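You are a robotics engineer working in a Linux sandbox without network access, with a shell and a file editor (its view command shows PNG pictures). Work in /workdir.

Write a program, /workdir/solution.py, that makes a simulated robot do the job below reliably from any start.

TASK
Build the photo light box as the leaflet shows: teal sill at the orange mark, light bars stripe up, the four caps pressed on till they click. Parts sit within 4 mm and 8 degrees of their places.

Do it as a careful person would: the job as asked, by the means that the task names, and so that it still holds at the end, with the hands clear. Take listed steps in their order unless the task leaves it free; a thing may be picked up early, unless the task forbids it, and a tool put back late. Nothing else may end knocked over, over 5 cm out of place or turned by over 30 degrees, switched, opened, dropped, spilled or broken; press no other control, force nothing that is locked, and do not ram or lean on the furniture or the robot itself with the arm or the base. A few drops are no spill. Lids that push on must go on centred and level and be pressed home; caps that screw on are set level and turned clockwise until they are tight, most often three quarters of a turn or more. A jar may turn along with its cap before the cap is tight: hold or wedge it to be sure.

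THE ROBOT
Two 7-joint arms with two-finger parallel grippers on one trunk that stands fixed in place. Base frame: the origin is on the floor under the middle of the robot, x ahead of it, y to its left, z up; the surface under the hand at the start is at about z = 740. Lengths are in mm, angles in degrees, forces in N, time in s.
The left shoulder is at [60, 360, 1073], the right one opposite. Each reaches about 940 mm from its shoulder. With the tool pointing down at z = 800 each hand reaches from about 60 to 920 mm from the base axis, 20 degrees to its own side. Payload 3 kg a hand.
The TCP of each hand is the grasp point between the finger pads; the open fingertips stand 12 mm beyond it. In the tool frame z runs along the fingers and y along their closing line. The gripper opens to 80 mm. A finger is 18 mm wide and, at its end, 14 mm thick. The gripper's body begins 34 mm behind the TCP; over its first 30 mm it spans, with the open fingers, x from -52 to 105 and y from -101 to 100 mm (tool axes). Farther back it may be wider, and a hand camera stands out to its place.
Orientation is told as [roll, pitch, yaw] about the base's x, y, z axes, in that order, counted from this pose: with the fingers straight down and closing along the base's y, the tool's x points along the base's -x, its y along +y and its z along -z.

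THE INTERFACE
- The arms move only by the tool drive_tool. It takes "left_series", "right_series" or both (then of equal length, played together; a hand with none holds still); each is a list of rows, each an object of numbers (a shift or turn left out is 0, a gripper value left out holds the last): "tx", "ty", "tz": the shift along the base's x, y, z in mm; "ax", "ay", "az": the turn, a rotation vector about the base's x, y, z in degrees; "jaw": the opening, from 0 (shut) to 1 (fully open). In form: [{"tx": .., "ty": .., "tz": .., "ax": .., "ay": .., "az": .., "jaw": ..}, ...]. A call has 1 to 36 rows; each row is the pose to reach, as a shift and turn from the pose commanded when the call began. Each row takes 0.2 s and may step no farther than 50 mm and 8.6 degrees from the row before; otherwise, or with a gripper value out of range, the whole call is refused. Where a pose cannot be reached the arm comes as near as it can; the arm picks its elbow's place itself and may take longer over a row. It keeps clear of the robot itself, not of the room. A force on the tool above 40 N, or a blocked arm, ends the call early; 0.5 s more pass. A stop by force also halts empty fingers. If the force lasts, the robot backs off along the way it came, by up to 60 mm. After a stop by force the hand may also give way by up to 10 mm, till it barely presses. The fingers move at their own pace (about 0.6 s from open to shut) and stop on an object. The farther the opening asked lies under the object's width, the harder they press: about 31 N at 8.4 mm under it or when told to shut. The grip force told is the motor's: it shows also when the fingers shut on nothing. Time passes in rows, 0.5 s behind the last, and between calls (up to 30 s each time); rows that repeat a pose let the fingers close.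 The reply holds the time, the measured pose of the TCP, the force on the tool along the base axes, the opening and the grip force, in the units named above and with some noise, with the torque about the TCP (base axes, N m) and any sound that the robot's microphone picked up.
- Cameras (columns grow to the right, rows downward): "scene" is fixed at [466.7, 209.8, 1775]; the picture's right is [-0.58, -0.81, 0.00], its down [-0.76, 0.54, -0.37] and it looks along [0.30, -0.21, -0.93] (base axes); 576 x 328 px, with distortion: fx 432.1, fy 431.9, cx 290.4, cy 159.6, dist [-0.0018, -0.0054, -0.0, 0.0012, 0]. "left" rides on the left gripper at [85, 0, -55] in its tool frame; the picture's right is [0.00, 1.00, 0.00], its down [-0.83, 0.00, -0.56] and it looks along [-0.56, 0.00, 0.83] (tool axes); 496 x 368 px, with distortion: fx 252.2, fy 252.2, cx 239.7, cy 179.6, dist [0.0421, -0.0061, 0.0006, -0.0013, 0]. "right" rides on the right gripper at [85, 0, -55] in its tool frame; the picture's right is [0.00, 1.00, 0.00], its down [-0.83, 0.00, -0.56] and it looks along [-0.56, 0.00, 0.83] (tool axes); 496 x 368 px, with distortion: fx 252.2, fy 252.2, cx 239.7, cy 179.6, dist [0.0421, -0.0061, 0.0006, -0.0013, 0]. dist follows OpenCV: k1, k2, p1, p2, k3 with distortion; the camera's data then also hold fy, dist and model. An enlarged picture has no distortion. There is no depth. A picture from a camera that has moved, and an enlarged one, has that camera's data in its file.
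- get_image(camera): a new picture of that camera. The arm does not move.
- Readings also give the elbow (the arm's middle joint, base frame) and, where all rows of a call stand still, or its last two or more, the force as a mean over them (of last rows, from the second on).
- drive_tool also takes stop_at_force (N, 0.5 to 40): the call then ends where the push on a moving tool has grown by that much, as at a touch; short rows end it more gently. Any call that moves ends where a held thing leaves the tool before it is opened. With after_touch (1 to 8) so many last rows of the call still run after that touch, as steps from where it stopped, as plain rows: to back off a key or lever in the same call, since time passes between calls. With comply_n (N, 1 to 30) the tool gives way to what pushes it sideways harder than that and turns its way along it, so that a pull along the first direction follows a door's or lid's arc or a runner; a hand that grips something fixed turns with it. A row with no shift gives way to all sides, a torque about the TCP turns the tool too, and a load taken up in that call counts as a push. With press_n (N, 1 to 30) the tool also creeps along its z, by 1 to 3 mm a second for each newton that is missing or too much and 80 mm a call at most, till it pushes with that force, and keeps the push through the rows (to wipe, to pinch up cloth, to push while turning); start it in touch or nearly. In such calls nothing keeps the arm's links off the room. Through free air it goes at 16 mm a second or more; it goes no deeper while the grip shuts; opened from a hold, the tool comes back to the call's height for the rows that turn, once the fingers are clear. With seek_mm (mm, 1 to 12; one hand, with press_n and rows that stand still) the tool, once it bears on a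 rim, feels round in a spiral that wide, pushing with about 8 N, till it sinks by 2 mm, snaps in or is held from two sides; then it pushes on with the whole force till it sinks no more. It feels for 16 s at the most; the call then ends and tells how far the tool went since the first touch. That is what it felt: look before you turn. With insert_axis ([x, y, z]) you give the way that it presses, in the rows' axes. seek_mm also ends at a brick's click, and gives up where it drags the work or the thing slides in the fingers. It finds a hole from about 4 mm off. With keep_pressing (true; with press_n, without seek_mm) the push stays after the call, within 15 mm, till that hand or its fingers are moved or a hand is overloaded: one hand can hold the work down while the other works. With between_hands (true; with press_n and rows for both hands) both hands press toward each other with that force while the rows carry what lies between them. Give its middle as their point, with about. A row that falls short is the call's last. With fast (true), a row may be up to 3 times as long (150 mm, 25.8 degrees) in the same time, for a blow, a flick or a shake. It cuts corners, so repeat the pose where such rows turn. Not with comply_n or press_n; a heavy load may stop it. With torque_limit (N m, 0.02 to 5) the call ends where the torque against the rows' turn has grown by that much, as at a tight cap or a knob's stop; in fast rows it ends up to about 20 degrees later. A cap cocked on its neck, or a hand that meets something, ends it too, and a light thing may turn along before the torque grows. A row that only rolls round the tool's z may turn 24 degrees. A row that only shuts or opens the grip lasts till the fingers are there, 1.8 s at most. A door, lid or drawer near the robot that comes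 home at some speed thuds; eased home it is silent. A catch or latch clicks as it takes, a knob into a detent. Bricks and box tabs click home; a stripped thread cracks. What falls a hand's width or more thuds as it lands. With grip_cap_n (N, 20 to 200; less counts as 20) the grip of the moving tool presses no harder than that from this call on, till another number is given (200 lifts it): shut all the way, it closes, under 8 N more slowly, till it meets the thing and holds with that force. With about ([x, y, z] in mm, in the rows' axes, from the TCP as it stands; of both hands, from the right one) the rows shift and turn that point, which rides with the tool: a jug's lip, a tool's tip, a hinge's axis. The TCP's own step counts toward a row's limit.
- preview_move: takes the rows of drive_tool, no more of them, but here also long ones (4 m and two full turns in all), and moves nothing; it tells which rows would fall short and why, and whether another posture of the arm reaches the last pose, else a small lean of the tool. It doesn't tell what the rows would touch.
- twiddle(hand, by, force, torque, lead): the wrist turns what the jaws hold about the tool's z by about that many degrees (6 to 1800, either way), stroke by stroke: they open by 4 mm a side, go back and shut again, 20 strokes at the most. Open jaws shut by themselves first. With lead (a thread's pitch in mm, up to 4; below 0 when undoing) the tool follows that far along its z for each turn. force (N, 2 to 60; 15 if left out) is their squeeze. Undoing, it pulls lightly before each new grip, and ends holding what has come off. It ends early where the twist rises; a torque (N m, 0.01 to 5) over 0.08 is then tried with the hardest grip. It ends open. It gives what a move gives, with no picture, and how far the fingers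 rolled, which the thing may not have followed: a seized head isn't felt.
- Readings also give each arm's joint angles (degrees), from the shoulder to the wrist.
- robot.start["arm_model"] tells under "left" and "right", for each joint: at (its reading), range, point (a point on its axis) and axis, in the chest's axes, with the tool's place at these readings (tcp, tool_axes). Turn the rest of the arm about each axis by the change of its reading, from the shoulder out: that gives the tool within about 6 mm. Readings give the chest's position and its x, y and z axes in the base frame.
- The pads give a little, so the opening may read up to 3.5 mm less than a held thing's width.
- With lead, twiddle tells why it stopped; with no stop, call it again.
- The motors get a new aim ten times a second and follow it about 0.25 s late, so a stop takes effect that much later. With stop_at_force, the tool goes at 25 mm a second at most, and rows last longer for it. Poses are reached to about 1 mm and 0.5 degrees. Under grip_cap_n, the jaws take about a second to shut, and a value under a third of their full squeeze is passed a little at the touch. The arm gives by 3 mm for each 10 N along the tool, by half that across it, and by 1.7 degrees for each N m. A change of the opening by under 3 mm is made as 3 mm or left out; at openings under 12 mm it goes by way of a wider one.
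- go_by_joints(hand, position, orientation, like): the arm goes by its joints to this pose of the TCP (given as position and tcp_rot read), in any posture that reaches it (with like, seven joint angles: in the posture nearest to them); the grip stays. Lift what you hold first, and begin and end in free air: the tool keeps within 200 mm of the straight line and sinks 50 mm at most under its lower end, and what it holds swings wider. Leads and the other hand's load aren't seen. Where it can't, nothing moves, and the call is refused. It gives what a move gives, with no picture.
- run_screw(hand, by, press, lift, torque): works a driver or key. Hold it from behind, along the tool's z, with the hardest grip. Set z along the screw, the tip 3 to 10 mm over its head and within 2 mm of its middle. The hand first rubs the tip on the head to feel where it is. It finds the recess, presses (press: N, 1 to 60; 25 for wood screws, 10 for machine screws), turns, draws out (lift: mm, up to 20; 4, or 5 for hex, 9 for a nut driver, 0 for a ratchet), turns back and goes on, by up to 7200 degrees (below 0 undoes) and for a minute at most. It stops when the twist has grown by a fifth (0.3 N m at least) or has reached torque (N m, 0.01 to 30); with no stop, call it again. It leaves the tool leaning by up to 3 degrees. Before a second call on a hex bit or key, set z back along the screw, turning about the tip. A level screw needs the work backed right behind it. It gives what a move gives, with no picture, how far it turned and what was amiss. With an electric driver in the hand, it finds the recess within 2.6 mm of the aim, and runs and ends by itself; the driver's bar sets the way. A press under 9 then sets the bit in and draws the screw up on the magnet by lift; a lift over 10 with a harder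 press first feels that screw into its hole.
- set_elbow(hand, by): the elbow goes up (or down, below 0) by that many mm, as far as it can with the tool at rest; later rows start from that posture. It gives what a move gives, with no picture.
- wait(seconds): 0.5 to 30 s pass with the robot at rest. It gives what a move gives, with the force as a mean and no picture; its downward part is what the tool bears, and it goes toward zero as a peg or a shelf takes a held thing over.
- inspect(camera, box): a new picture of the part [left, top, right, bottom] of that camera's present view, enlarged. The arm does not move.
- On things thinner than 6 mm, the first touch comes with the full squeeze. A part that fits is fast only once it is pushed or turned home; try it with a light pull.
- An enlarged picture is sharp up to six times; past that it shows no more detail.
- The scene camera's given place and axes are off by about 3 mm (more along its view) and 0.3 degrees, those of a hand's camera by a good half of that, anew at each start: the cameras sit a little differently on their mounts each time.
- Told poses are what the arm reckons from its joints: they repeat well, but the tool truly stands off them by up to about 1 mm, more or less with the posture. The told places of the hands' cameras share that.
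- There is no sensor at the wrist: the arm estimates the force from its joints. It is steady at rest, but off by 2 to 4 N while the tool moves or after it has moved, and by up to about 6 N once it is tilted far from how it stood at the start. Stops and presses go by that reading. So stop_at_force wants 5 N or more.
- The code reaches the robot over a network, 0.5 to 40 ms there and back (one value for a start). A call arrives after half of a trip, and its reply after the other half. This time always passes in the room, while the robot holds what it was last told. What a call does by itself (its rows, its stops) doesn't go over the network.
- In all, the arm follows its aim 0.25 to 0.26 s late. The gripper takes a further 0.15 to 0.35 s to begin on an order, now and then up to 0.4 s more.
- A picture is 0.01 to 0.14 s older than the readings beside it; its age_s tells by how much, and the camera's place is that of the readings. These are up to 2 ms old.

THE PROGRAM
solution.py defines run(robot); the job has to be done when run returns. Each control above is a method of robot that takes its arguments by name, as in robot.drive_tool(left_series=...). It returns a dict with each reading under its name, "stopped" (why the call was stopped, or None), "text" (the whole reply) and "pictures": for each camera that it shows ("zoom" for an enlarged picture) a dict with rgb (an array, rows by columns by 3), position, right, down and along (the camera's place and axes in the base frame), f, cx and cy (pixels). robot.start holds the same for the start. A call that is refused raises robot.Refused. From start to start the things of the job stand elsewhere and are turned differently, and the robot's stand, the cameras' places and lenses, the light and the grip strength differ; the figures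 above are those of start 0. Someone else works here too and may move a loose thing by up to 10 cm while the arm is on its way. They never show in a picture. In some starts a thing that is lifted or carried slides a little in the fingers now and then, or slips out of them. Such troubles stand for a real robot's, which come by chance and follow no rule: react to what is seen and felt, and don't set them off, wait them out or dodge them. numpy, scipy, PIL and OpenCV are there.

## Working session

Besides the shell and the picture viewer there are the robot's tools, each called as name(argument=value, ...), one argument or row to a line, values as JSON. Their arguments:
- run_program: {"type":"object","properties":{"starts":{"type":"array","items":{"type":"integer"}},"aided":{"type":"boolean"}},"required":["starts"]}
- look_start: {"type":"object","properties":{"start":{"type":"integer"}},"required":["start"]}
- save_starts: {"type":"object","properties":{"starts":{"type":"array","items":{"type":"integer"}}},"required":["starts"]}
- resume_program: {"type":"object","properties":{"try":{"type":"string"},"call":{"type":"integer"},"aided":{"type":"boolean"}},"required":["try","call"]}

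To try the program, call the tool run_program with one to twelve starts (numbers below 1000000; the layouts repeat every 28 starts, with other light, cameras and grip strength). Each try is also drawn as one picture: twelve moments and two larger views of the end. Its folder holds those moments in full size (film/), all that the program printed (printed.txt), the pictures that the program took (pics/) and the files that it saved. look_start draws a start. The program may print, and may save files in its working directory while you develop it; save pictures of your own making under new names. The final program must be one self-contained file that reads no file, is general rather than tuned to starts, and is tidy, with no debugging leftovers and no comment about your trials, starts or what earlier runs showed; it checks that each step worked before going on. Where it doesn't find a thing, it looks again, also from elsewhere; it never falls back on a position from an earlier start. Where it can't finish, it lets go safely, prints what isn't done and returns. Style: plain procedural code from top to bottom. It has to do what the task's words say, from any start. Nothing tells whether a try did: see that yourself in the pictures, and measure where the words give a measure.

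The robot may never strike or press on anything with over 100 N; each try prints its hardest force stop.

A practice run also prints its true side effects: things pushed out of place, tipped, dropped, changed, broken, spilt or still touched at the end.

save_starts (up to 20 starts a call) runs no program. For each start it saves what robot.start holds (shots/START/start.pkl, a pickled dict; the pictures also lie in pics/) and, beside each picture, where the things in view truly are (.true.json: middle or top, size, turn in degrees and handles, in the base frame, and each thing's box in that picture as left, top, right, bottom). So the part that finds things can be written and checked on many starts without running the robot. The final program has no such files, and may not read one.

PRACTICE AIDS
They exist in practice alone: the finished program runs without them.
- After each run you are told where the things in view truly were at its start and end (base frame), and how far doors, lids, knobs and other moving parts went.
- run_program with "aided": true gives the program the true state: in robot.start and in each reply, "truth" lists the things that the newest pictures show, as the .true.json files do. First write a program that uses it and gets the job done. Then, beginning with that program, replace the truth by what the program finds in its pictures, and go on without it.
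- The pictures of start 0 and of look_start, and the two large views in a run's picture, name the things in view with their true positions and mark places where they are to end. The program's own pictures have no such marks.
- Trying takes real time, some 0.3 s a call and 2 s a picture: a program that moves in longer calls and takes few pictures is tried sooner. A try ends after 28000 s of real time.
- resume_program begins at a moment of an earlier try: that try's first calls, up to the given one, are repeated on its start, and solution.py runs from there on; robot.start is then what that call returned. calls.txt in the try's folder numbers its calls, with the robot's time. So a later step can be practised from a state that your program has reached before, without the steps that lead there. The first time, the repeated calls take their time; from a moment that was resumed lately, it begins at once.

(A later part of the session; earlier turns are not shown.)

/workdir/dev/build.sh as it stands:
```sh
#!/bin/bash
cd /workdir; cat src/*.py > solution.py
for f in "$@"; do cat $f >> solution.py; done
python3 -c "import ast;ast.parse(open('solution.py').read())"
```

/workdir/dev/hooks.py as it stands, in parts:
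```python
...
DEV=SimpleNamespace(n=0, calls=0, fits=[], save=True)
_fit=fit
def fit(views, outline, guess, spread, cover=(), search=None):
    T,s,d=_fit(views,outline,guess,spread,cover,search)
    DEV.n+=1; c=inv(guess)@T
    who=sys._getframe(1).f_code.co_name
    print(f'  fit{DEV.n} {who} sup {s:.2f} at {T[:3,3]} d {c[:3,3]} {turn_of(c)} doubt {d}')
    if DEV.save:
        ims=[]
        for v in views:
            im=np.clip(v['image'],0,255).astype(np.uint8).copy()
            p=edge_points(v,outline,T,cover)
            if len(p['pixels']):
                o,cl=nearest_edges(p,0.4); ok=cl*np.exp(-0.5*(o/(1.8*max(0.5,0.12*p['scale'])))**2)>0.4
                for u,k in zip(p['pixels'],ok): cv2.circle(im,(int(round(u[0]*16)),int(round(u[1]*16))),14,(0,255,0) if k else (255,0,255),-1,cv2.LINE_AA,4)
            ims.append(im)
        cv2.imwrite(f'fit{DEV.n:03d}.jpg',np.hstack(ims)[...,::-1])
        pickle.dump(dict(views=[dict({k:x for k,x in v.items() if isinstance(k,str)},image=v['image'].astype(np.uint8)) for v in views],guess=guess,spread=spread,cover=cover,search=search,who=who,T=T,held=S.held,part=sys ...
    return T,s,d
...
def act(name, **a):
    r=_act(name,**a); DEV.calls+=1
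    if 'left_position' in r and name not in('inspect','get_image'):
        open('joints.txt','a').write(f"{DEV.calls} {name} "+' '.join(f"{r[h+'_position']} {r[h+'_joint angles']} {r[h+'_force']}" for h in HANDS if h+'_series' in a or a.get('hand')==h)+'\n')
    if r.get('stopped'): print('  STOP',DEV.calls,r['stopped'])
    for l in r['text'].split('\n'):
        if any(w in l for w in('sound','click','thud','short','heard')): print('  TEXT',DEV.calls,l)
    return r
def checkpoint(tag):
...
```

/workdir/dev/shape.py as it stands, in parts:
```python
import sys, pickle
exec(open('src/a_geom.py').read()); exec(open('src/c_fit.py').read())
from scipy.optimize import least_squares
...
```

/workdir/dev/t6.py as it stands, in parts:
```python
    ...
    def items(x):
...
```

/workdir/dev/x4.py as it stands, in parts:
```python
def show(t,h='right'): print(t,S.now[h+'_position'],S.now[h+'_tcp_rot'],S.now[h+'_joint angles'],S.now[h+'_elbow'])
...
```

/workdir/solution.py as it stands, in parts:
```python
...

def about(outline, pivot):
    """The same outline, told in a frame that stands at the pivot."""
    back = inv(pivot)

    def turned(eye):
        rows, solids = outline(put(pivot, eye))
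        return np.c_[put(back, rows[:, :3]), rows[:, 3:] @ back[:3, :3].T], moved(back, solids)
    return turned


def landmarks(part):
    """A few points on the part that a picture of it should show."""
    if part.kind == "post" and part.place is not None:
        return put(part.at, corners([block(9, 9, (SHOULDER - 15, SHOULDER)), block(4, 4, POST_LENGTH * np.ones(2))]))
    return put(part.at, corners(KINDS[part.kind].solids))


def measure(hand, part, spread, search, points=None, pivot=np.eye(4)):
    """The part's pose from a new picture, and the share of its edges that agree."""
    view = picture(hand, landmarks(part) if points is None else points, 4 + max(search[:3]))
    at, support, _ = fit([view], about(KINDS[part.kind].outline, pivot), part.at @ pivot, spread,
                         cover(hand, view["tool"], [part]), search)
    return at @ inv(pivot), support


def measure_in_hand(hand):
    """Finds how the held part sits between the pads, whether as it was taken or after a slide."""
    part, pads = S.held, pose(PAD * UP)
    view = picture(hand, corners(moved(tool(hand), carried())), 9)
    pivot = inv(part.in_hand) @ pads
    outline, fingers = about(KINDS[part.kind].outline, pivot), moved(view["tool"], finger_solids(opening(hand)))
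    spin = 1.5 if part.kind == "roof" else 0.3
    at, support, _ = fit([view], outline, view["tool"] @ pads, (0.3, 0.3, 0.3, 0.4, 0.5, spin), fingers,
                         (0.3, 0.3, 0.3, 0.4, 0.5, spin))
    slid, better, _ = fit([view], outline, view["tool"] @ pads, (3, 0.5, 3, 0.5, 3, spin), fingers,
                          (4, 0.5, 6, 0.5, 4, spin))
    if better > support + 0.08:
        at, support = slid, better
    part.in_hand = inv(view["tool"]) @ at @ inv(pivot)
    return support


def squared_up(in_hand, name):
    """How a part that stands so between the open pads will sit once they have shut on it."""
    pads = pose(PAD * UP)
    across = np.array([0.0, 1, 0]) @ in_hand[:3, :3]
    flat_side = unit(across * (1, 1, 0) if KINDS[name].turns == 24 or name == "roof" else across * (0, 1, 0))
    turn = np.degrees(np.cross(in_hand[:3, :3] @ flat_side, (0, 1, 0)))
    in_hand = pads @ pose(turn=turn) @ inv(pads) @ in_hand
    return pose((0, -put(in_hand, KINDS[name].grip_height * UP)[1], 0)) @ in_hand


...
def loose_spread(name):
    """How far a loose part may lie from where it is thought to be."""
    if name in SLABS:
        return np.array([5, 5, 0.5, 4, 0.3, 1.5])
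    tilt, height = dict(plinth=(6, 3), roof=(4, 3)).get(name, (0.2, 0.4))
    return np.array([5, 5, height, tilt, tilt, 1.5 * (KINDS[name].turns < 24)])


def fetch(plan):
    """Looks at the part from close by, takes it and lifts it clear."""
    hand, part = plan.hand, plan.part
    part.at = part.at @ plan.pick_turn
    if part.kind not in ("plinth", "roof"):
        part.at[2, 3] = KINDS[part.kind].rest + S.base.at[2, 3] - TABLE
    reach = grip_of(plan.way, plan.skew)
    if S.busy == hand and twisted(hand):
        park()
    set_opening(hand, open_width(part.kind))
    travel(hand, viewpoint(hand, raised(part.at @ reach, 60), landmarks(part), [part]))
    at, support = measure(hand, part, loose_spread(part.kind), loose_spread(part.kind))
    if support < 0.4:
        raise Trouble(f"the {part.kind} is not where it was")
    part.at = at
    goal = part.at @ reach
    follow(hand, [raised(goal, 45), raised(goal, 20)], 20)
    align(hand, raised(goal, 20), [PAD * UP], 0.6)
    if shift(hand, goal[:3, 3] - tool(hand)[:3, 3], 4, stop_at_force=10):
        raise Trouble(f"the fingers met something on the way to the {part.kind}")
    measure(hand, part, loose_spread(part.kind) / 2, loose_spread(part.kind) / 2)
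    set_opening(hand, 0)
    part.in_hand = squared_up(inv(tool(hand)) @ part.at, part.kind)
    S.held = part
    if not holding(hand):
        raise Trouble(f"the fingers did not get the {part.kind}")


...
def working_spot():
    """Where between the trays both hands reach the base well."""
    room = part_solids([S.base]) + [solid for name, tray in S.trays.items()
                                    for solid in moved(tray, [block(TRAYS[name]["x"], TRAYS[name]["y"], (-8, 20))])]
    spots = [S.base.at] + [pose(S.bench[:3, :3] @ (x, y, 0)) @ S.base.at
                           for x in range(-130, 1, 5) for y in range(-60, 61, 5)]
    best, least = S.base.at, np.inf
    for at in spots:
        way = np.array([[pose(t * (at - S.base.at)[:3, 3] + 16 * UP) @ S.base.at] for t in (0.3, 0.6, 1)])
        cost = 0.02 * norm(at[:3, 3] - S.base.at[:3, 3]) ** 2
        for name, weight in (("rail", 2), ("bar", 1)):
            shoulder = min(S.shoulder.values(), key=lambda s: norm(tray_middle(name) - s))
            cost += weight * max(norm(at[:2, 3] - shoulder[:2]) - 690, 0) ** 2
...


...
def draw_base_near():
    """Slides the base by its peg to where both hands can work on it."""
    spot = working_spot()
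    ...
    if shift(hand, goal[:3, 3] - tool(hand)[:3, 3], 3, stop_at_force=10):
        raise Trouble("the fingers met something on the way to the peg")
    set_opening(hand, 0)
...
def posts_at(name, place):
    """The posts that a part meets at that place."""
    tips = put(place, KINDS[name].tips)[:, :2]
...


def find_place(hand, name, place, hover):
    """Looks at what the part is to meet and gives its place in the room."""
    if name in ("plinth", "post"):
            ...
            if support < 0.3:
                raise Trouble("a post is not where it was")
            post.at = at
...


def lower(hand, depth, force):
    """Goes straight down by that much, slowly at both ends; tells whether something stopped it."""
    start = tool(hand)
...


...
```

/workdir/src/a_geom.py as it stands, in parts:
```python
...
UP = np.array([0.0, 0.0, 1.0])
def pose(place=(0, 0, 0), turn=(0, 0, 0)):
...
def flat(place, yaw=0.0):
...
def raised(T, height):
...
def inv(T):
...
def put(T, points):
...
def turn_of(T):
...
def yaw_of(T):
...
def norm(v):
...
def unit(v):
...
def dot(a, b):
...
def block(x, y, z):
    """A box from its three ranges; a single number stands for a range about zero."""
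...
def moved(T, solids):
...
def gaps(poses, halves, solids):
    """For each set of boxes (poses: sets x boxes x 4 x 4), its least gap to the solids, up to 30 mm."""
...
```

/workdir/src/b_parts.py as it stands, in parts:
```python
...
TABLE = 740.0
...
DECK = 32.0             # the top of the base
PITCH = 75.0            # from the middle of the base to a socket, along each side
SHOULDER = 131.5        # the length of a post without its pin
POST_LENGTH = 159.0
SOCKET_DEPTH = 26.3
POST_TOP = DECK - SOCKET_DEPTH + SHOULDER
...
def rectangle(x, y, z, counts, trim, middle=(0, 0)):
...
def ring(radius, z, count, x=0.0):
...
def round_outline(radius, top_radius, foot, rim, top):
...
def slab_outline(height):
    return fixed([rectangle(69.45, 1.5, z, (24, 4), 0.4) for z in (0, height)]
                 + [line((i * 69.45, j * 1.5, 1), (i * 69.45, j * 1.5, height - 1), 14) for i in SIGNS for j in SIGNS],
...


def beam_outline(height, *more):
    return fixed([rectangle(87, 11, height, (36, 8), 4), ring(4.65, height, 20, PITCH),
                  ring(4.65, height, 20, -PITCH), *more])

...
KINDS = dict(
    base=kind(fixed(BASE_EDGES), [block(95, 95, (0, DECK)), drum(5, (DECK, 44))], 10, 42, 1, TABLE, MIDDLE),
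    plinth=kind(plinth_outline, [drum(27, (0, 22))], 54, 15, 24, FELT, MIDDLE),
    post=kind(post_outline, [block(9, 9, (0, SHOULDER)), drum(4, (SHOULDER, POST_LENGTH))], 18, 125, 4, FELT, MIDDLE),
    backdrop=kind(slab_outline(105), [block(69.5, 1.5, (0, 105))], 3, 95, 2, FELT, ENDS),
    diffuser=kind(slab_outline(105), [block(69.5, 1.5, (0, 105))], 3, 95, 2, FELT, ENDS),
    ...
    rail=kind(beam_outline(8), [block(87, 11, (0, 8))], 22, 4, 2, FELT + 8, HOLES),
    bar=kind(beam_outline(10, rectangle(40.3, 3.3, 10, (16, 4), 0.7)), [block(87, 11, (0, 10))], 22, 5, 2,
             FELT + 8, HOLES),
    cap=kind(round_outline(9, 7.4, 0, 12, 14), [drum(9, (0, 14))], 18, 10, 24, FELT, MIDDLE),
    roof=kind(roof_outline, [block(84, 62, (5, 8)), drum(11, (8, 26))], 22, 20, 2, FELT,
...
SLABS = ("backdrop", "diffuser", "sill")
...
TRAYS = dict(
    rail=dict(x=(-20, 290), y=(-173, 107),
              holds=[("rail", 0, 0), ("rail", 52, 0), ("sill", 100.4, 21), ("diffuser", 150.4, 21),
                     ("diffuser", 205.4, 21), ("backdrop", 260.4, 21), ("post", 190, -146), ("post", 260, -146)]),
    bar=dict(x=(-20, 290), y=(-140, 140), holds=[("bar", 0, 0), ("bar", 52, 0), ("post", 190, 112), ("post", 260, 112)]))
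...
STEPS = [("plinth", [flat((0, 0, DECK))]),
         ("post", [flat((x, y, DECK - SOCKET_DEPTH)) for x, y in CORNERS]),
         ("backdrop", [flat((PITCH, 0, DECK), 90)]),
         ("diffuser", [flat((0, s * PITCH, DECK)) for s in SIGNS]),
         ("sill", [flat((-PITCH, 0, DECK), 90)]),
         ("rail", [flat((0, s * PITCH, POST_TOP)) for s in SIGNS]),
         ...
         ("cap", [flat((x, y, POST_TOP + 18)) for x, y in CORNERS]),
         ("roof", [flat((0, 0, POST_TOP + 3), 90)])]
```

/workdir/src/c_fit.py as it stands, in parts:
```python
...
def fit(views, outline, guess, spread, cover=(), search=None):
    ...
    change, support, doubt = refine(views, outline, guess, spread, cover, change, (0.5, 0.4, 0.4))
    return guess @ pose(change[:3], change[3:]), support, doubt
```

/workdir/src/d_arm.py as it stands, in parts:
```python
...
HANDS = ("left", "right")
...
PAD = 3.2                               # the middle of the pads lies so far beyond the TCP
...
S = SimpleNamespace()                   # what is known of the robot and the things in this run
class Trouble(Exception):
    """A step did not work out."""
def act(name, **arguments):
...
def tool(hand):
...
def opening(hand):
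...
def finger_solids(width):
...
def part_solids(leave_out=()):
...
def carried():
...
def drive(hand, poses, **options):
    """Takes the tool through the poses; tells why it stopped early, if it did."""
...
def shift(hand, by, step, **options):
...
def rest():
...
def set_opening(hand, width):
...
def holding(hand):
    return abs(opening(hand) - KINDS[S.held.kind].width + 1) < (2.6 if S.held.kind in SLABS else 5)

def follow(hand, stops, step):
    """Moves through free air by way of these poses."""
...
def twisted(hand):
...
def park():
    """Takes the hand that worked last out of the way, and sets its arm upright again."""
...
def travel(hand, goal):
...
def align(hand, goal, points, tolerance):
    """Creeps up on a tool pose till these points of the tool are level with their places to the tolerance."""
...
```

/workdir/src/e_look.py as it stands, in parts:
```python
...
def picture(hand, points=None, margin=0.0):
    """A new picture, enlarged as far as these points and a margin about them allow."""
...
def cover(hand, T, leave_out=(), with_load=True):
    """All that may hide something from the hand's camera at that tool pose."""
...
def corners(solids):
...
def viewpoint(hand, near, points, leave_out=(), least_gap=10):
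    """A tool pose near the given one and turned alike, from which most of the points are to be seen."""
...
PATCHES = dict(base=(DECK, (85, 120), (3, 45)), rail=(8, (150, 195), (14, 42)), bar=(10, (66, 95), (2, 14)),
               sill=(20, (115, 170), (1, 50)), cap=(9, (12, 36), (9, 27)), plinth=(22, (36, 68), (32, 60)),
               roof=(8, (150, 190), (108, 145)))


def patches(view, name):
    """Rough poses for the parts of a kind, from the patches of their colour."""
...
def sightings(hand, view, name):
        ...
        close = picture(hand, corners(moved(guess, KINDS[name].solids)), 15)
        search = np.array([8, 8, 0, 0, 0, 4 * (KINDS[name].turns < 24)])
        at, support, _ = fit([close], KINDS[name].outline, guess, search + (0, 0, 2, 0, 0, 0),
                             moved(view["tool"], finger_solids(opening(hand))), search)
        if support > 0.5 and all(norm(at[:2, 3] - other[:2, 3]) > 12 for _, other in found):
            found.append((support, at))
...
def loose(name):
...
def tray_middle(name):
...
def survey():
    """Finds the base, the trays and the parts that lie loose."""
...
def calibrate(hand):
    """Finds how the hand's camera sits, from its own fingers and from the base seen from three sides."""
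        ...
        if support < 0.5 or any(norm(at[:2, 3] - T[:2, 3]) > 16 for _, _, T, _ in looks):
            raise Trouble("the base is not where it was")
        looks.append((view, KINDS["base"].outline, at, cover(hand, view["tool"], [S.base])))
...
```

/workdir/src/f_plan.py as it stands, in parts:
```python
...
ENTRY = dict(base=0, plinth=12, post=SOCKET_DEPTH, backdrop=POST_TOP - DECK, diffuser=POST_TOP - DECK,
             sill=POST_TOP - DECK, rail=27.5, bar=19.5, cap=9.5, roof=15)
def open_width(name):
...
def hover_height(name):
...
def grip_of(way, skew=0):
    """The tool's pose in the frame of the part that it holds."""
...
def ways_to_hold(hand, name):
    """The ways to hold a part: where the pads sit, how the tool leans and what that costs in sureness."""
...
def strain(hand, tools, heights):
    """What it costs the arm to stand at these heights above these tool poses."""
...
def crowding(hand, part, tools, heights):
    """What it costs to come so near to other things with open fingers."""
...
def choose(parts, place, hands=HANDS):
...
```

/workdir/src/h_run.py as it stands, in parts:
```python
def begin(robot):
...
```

```bash
cd /workdir && python3 - <<'E'
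import re
def sub(p,a,b,n=1):
    s=open(p).read(); assert a in s,(p,a); open(p,'w').write(s.replace(a,b))
P='src/b_parts.py'
sub(P,'SOCKET_DEPTH = 26.3','SOCKET_DEPTH = 26.0'); sub(P,'SHOULDER = 131.5','SHOULDER = 131.7')
sub(P,'round_outline(9, 7.4, 0, 12, 14)','round_outline(9, 7, 0.2, 12, 14)')
sub(P,'ring(4.65, height, 20, PITCH)','ring(4.7, height, 20, PITCH)'); sub(P,'ring(4.65, height, 20, -PITCH)','ring(4.7, height, 20, -PITCH)')
sub(P,'rectangle(40.3, 3.3, 10,','rectangle(40.1, 3, 10,')
sub(P,'rectangle(69.45, 1.5, z, (24, 4), 0.4)','rectangle(69.45, 1.5, z, (24, 10), 0.4)')
sub(P,'flat((0, 0, POST_TOP + 3), 90)','flat((0, 0, POST_TOP + 3), 90)')
# pivot inside fit
P='src/c_fit.py'
sub(P,'''def fit(views, outline, guess, spread, cover=(), search=None):
    """The pose near a guess at which an outline matches the pictures best.

    spread: how far the guess may be off (mm and degrees, in its own axes); search: the same for a wider,
    coarse search that comes first. Gives the pose, the share of edges that agree and the doubt left.
    """
    spread = np.array(spread, float)
''','''def about(outline, pivot):
    """The same outline, told in a frame that stands at the pivot."""
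    back = inv(pivot)

    def turned(eye):
        rows, solids = outline(put(pivot, eye))
        return np.c_[put(back, rows[:, :3]), rows[:, 3:] @ back[:3, :3].T], moved(back, solids)
    return turned


def fit(views, outline, guess, spread, cover=(), search=None, pivot=np.eye(4)):
    """The pose near a guess at which an outline matches the pictures best.

    spread: how far the guess may be off (mm and degrees, in the pivot's axes); search: the same for a wider,
    coarse search that comes first. Gives the pose, the share of edges that agree and the doubt left.
    """
    spread, outline, guess = np.array(spread, float), about(outline, pivot), guess @ pivot
''')
sub(P,'    return guess @ pose(change[:3], change[3:]), support, doubt','    return guess @ pose(change[:3], change[3:]) @ inv(pivot), support, doubt')
P='src/d_arm.py'
sub(P,'''    return abs(opening(hand) - KINDS[S.held.kind].width + 1) < (2.6 if S.held.kind in SLABS else 5)''','''    return abs(opening(hand) - KINDS[S.held.kind].width + 0.5) < (1.5 if S.held.kind in SLABS else 3.5)''')
P='src/e_look.py'
sub(P,'''        search = np.array([8, 8, 0, 0, 0, 4 * (KINDS[name].turns < 24)])
        at, support, _ = fit([close], KINDS[name].outline, guess, search + (0, 0, 2, 0, 0, 0),
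                             moved(view["tool"], finger_solids(opening(hand))), search)
''','''        fingers = moved(view["tool"], finger_solids(opening(hand)))
        top = pose(PATCHES[name][0] * UP)
        search = np.array([8, 8, 0, 0, 0, 4 * (KINDS[name].turns < 24)])
        at, support, _ = fit([close], KINDS[name].outline, guess, search + (0, 0, 2, 0, 0, 0), fingers, search)
        for yaw in range(0, 360, 45) if name in TILTS and support < 0.82 else ():
            tilted = guess @ top @ pose(-2 * UP, put(flat((0, 0, 0), yaw), (TILTS[name], 0, 0))) @ inv(top)
            search = np.array([5, 5, 2, TILTS[name] / 3, TILTS[name] / 3, search[5]])
            other, better, _ = fit([close], KINDS[name].outline, tilted, search, fingers, search, top)
            if better > support:
                at, support = other, better
''')
sub(P,'''def patches(view, name):''','''TILTS = dict(plinth=15, roof=3)         # how such a part leans where it lies over a tray's edge


def patches(view, name):''')
sub(P,'''               roof=(8, (150, 190), (108, 145)))


''','''               roof=(8, (150, 190), (108, 145)))
''')
P='dev/hooks.py'
sub(P,'''def fit(views, outline, guess, spread, cover=(), search=None):
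    T,s,d=_fit(views,outline,guess,spread,cover,search)
    DEV.n+=1; c=inv(guess)@T''','''def fit(views, outline, guess, spread, cover=(), search=None, pivot=np.eye(4)):
    T,s,d=_fit(views,outline,guess,spread,cover,search,pivot)
    DEV.n+=1; c=inv(guess@pivot)@T@pivot''')
sub(P,"pivot=sys._getframe(1).f_locals.get('pivot'),","piv=pivot,")
sub(P," doubt {d}')","')")
sub(P,"    if r.get('stopped'): print('  STOP',DEV.calls,r['stopped'])","""    if r.get('stopped'): print('  STOP',DEV.calls,r['stopped'].split('; the commanded')[0])
    if 'truth' in r and name in('inspect','get_image'):
        tr=r['truth']; tr=tr['things'] if isinstance(tr,dict) else tr
        open('truth.txt','a').write(f"{DEV.calls} fit{DEV.n+1} t{r.get('time')} held {S.held.kind if S.held else None}: "+'; '.join(f"{t['name']} {t['centre']} {t['yaw']} {t['tilt']}" for t in tr)+'\\n')""")
E
cat > src/g_build.py <<'E'
# ---------------------------------------------------------------- measuring a part from close by

def landmarks(part):
    """A few points on the part that a picture of it should show."""
    if part.kind == "post" and part.place is not None:
        return put(part.at, corners([block(9, 9, (SHOULDER - 15, SHOULDER)), block(4, 4, (POST_LENGTH,) * 2)]))
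    return put(part.at, corners(KINDS[part.kind].solids))


def measure(hand, part, spread, search, points=None):
    """The part's pose from a new picture, and the share of its edges that agree."""
    view = picture(hand, landmarks(part) if points is None else points, 4 + max(search[:3]))
    pivot = pose((0 if part.kind in SLABS else KINDS[part.kind].grip_height) * UP)
    return fit([view], KINDS[part.kind].outline, part.at, spread, cover(hand, view["tool"], [part]), search, pivot)[:2]


def measure_in_hand(hand):
    """Finds how the held part sits between the pads, whether as it was taken or after a slide."""
    part, kind = S.held, KINDS[S.held.kind]
    views = [picture(hand, corners(moved(tool(hand), carried())), 9)]
    if part.kind in SLABS:
        near = max(kind.tips, key=lambda tip: put(part.in_hand, tip)[0])
        views.append(picture(hand, put(tool(hand) @ part.in_hand, [near, near + 2 * kind.solids[0][1][2] * UP]), 7))
    T = views[0]["tool"]
    fingers, pivot = moved(T, finger_solids(opening(hand))), inv(part.in_hand) @ pose(PAD * UP)
    spin = 1.5 if part.kind == "roof" else 0.3
    snug = (0.3, 0.3, 0.3, 0.4, 0.5, spin)
    at, support, _ = fit(views, kind.outline, T @ part.in_hand, snug, fingers, snug, pivot)
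    slid, better, _ = fit(views, kind.outline, T @ part.in_hand, (3, 0.5, 3, 0.5, 3, spin), fingers,
                          (4, 0.5, 6, 0.5, 4, spin), pivot)
    if better > support + 0.1:
        at, support = slid, better
    part.in_hand = inv(T) @ at
    return support


def squared_up(in_hand, name):
    """How a part that stands so between the open pads will sit once they have shut on it."""
    pads = pose(PAD * UP)
    across = np.array([0.0, 1, 0]) @ in_hand[:3, :3]
    flat_side = unit(across * (1, 1, 0) if KINDS[name].turns == 24 or name == "roof" else across * (0, 1, 0))
    turn = np.degrees(np.cross(in_hand[:3, :3] @ flat_side, (0, 1, 0)))
    in_hand = pads @ pose(turn=turn) @ inv(pads) @ in_hand
    return pose((0, -put(in_hand, KINDS[name].grip_height * UP)[1], 0)) @ in_hand


# ---------------------------------------------------------------- taking a part

def loose_spread(name):
    """How far a loose part may lie from where it is thought to be."""
    if name in SLABS:
        return np.array([6, 5, 0.4, 4, 0.2, 1.5])
    tilt, height = dict(plinth=(6, 3), roof=(3, 3)).get(name, (0.2, 0.4))
    return np.array([6, 6, height, tilt, tilt, 1.5 * (KINDS[name].turns < 24)])


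def fetch(plan):
    """Looks at the part from close by, takes it and lifts it clear."""
    hand, part = plan.hand, plan.part
    part.at = part.at @ plan.pick_turn
    if part.kind not in TILTS:
        part.at[2, 3] = KINDS[part.kind].rest + S.base.at[2, 3] - TABLE
    reach = grip_of(plan.way, plan.skew)
    if S.busy == hand and twisted(hand):
        park()
    set_opening(hand, open_width(part.kind))
    stand = raised(part.at @ reach, 60)
    if part.kind in SLABS:
        stand = pose(-35 * part.at[:3, 1] * np.sign(part.at[:3, 1] @ (part.at[:3, 3] - S.shoulder[hand]))) @ stand
    travel(hand, viewpoint(hand, stand, landmarks(part), [part]))
    at, support = measure(hand, part, loose_spread(part.kind), loose_spread(part.kind))
    if support < 0.4:
        raise Trouble(f"the {part.kind} is not where it was")
    part.at = at
    goal = part.at @ reach
    follow(hand, [raised(goal, 45), raised(goal, 20)], 20)
    align(hand, raised(goal, 20), [PAD * UP], 0.6)
    if shift(hand, goal[:3, 3] - tool(hand)[:3, 3], 4, stop_at_force=10):
        raise Trouble(f"the fingers met something on the way to the {part.kind}")
    at, support = measure(hand, part, loose_spread(part.kind) / 6, loose_spread(part.kind) / 6)
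    if support < 0.3:
        raise Trouble(f"the {part.kind} is not between the fingers")
    set_opening(hand, 0)
    part.in_hand = squared_up(inv(tool(hand)) @ part.at, part.kind)
    S.held = part
    if not holding(hand):
        raise Trouble(f"the fingers did not get the {part.kind}")
    if shift(hand, 30 * unit(part.at[:3, 2] + UP), 4, stop_at_force=25):
        raise Trouble(f"the {part.kind} does not come free")
    measure_in_hand(hand)


def let_go(hand):
    part, S.held = S.held, None
    part.at = tool(hand) @ part.in_hand
    set_opening(hand, open_width(part.kind))


# ---------------------------------------------------------------- the base

def working_spot():
    """Where between the trays both hands reach the base well."""
    room = part_solids([S.base]) + [solid for name, tray in S.trays.items()
                                    for solid in moved(tray, [block(TRAYS[name]["x"], TRAYS[name]["y"], (-8, 20))])]
    spots = [S.base.at] + [pose(S.bench[:3, :3] @ (x, y, 0)) @ S.base.at
                           for x in range(-130, 1, 5) for y in range(-60, 61, 5)]
    best, least = S.base.at, np.inf
    for at in spots:
        way = np.array([[pose(t * (at - S.base.at)[:3, 3] + 16 * UP) @ S.base.at] for t in (0.3, 0.6, 1)])
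        cost = 0.02 * norm(at[:3, 3] - S.base.at[:3, 3]) ** 2
        for name, weight in (("rail", 2), ("bar", 1)):
            shoulder = min(S.shoulder.values(), key=lambda s: norm(tray_middle(name) - s))
            cost += weight * max(norm(at[:2, 3] - shoulder[:2]) - 690, 0) ** 2
        if cost < least and (at is S.base.at or gaps(way, np.array([[95.0, 95, 16]]), room).min() > 12 and put(
                inv(S.bench) @ at, corners([block(95, 95, 0)]))[:, 0].min() > S.front - 20):
            best, least = at, cost
    return best


def find_base(hand, points=None, search=(6, 6, 0, 0, 0, 3)):
    at, support = measure(hand, S.base, (2, 2, 0.1, 0.1, 0.1, 0.5), search, points)
    if support < 0.4:
        raise Trouble("the base is not where it was")
    S.base.at = flat((*at[:2, 3], S.base.at[2, 3]), yaw_of(at))


def draw_base_near():
    """Slides the base by its peg to where both hands can work on it."""
    spot = working_spot()
    if norm(spot[:3, 3] - S.base.at[:3, 3]) < 15:
        return
    hand = min(HANDS, key=lambda h: norm(S.base.at[:3, 3] - S.shoulder[h]))
    away = S.base.at[:3, 3] - S.shoulder[hand]
    ways = [way for way in ways_to_hold(hand, "base")]
    facing = flat((0, 0, 0), np.degrees(np.arctan2(away[1], away[0])) - yaw_of(S.base.at))
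    tools = np.array([facing @ grip_of(way) for way in ways])
    cost = strain(hand, S.base.at @ tools, (0, 60)) + crowding(hand, S.base, S.base.at @ tools, (0,))
    reach = tools[(cost + [way.cost for way in ways]).argmin()]
    set_opening(hand, 26)
    travel(hand, raised(S.base.at @ reach, 90))
    find_base(hand)
    goal = S.base.at @ reach
    follow(hand, [raised(goal, 20)], 20)
    align(hand, raised(goal, 20), [PAD * UP], 0.6)
    if shift(hand, goal[:3, 3] - tool(hand)[:3, 3], 3, stop_at_force=10):
        raise Trouble("the fingers met something on the way to the peg")
    set_opening(hand, 0)
    start = tool(hand)[:3, 3]
    shift(hand, (spot[:3, 3] - S.base.at[:3, 3]) * (1, 1, 0), 5, stop_at_force=22)
    S.base.at = pose((tool(hand)[:3, 3] - start) * (1, 1, 0)) @ S.base.at
    set_opening(hand, 26)
    shift(hand, 120 * UP, 25)
    rest()
    find_base(hand, search=(6, 6, 0, 0, 0, 10))


# ---------------------------------------------------------------- putting a part in its place

def posts_at(name, place):
    """The posts that a part meets at that place."""
    tips = put(place, KINDS[name].tips)[:, :2]
    posts = [part for part in S.parts if part.kind == "post" and part.place is not None]
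    return [min(posts, key=lambda post: norm(post.place[:2, 3] - tip)) for tip in tips]


def find_place(hand, name, place, hover):
    """Looks at what the part is to meet and gives its place in the room."""
    if name in ("plinth", "post"):
        spot = S.base.at @ pose((*place[:2, 3], DECK))
        size = 22 if name == "post" else 95
        travel(hand, viewpoint(hand, hover, put(spot, rectangle(size / 2, size / 2, 0, (3, 3), 0)[:, :3]), [S.base]))
        rest()
        find_base(hand, put(spot, corners([block(size + 15, size + 15, 0)])))
        return S.base.at @ place
    if name == "roof":
        posts = [part for part in S.parts if part.kind == "post"]
    else:
        posts = posts_at(name, place)
        travel(hand, viewpoint(hand, hover, np.vstack([landmarks(post) for post in posts]), posts))
        rest()
        for post in posts:
            at, support = measure(hand, post, (2, 2, 0.4, 0.5, 0.5, 1), (4, 4, 0, 0, 0, 0))
            if support < 0.3:
                raise Trouble("a post is not where it was")
            post.at = at
    seen = np.array([put(post.at, SHOULDER * UP) for post in posts])
    meant = np.array([put(S.base.at @ post.place, SHOULDER * UP) for post in posts])
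    turn = 0.0
    if len(posts) > 1:
        a, b = meant - meant.mean(0), seen - seen.mean(0)
        turn = np.degrees(np.arctan2(np.cross(a, b)[:, 2].sum(), dot(a, b).sum()))
    return flat(seen.mean(0) * (1, 1, 0), turn) @ pose(-meant.mean(0) * (1, 1, 0)) @ S.base.at @ place


def lower(hand, depth, force):
    """Goes straight down by that much, slowly at both ends; tells whether something stopped it."""
    start = tool(hand)
    slow = np.arange(1, min(depth, 9), 1.0)
    end = np.arange(depth, max(depth - 7, slow.max(initial=0)), -1.0)[::-1]
    depths = np.r_[slow, np.arange(slow.max(initial=0) + 4, end.min(initial=depth), 4.0), end]
    return drive(hand, [raised(start, -d) for d in depths], stop_at_force=force)


def height_over(hand, target):
    return put(inv(target) @ tool(hand) @ S.held.in_hand, KINDS[S.held.kind].tips)[:, 2].mean()


def press_cap(hand):
    """Pushes on till the cap is heard to snap."""
    before = S.now[hand + "_force"][2]
    for _ in range(14):
        if "snap" in S.heard or "click" in S.heard:
            return True
        if S.now[hand + "_force"][2] - min(before, 0) > 28 or drive(hand, [raised(tool(hand), -1.5)] * 2):
            break
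    return False


def seat(plan):
    hand, part, name = plan.hand, plan.part, plan.part.kind
    hover = raised(S.base.at @ plan.place, hover_height(name)) @ inv(part.in_hand)
    target = find_place(hand, name, plan.place, hover)
    travel(hand, raised(target, hover_height(name)) @ inv(part.in_hand))
    measure_in_hand(hand)
    tips = put(part.in_hand, KINDS[name].tips)
    if name in SLABS:
        align(hand, raised(target, hover_height(name) - 4) @ inv(part.in_hand), tips, 0.5)
        lower(hand, hover_height(name) - 8 - ENTRY[name], 7)
    align(hand, raised(target, ENTRY[name] + 4) @ inv(part.in_hand), tips, 0.3)
    print("   aligned", put(inv(target) @ tool(hand), tips).ravel(), turn_of(inv(target) @ tool(hand) @ part.in_hand))
    S.heard = ""
    for force in (8, 13):
        lower(hand, height_over(hand, target) + (0 if plan.fall else 3) - plan.fall, force)
        print("   lowered", put(inv(target) @ tool(hand), tips).ravel(), S.now[hand + "_force"])
        if not plan.fall + 2.5 < height_over(hand, target) < ENTRY[name] - 3:
            break
    if height_over(hand, target) > plan.fall + 3.5:
        picture(hand, put(tool(hand), tips), 25)
        shift(hand, (hover_height(name) - height_over(hand, target)) * UP, 8)
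        raise Trouble(f"the {name} did not go in")
    if name == "cap" and not press_cap(hand):
        print("   NO SNAP")
    let_go(hand)
    part.place = plan.place
    part.at = target
    shift(hand, 70 * UP, 15)
    rest()
    measure(hand, part, (2, 2, 2, 1, 1, 1), (2, 2, 4, 1, 1, 1))


E
cat > dev/x5.py <<'E'
def run(robot):
    DEV.save=2
    begin(robot); survey()
    print([(p.kind,p.at[:3,3].round()) for p in S.parts if p.kind in('cap','roof','plinth','base')])
    for h in HANDS:
        if norm(S.base.at[:3,3]-S.shoulder[h])<950: print('CAL',calibrate(h)[0][:6])
    print('base',S.base.at[:3,3],yaw_of(S.base.at))
    draw_base_near()
    print('base',S.base.at[:3,3],yaw_of(S.base.at))
    checkpoint('base')
    for name,places in STEPS:
        for place in sorted(places,key=lambda p:-norm((S.base.at@p)[:2,3])):
            try:
                plan=choose(loose(name),place); print('PLAN',name,plan.hand,round(plan.cost,1),plan.way.lean,plan.way.pads[:3,3],plan.skew,plan.fall)
                fetch(plan)
                for k in range(3):
                    try: seat(plan); break
                    except Trouble as t:
                        print('TROUBLE',t)
                        if 'did not go in' not in str(t) or k==2: raise
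                checkpoint(name)
            except Trouble as t:
                print('FATAL',t); act('get_image',camera='scene'); act('get_image',camera=plan.hand); return
    park()
E
dev/build.sh dev/hooks.py dev/x5.py
```

```text
(no output)
```

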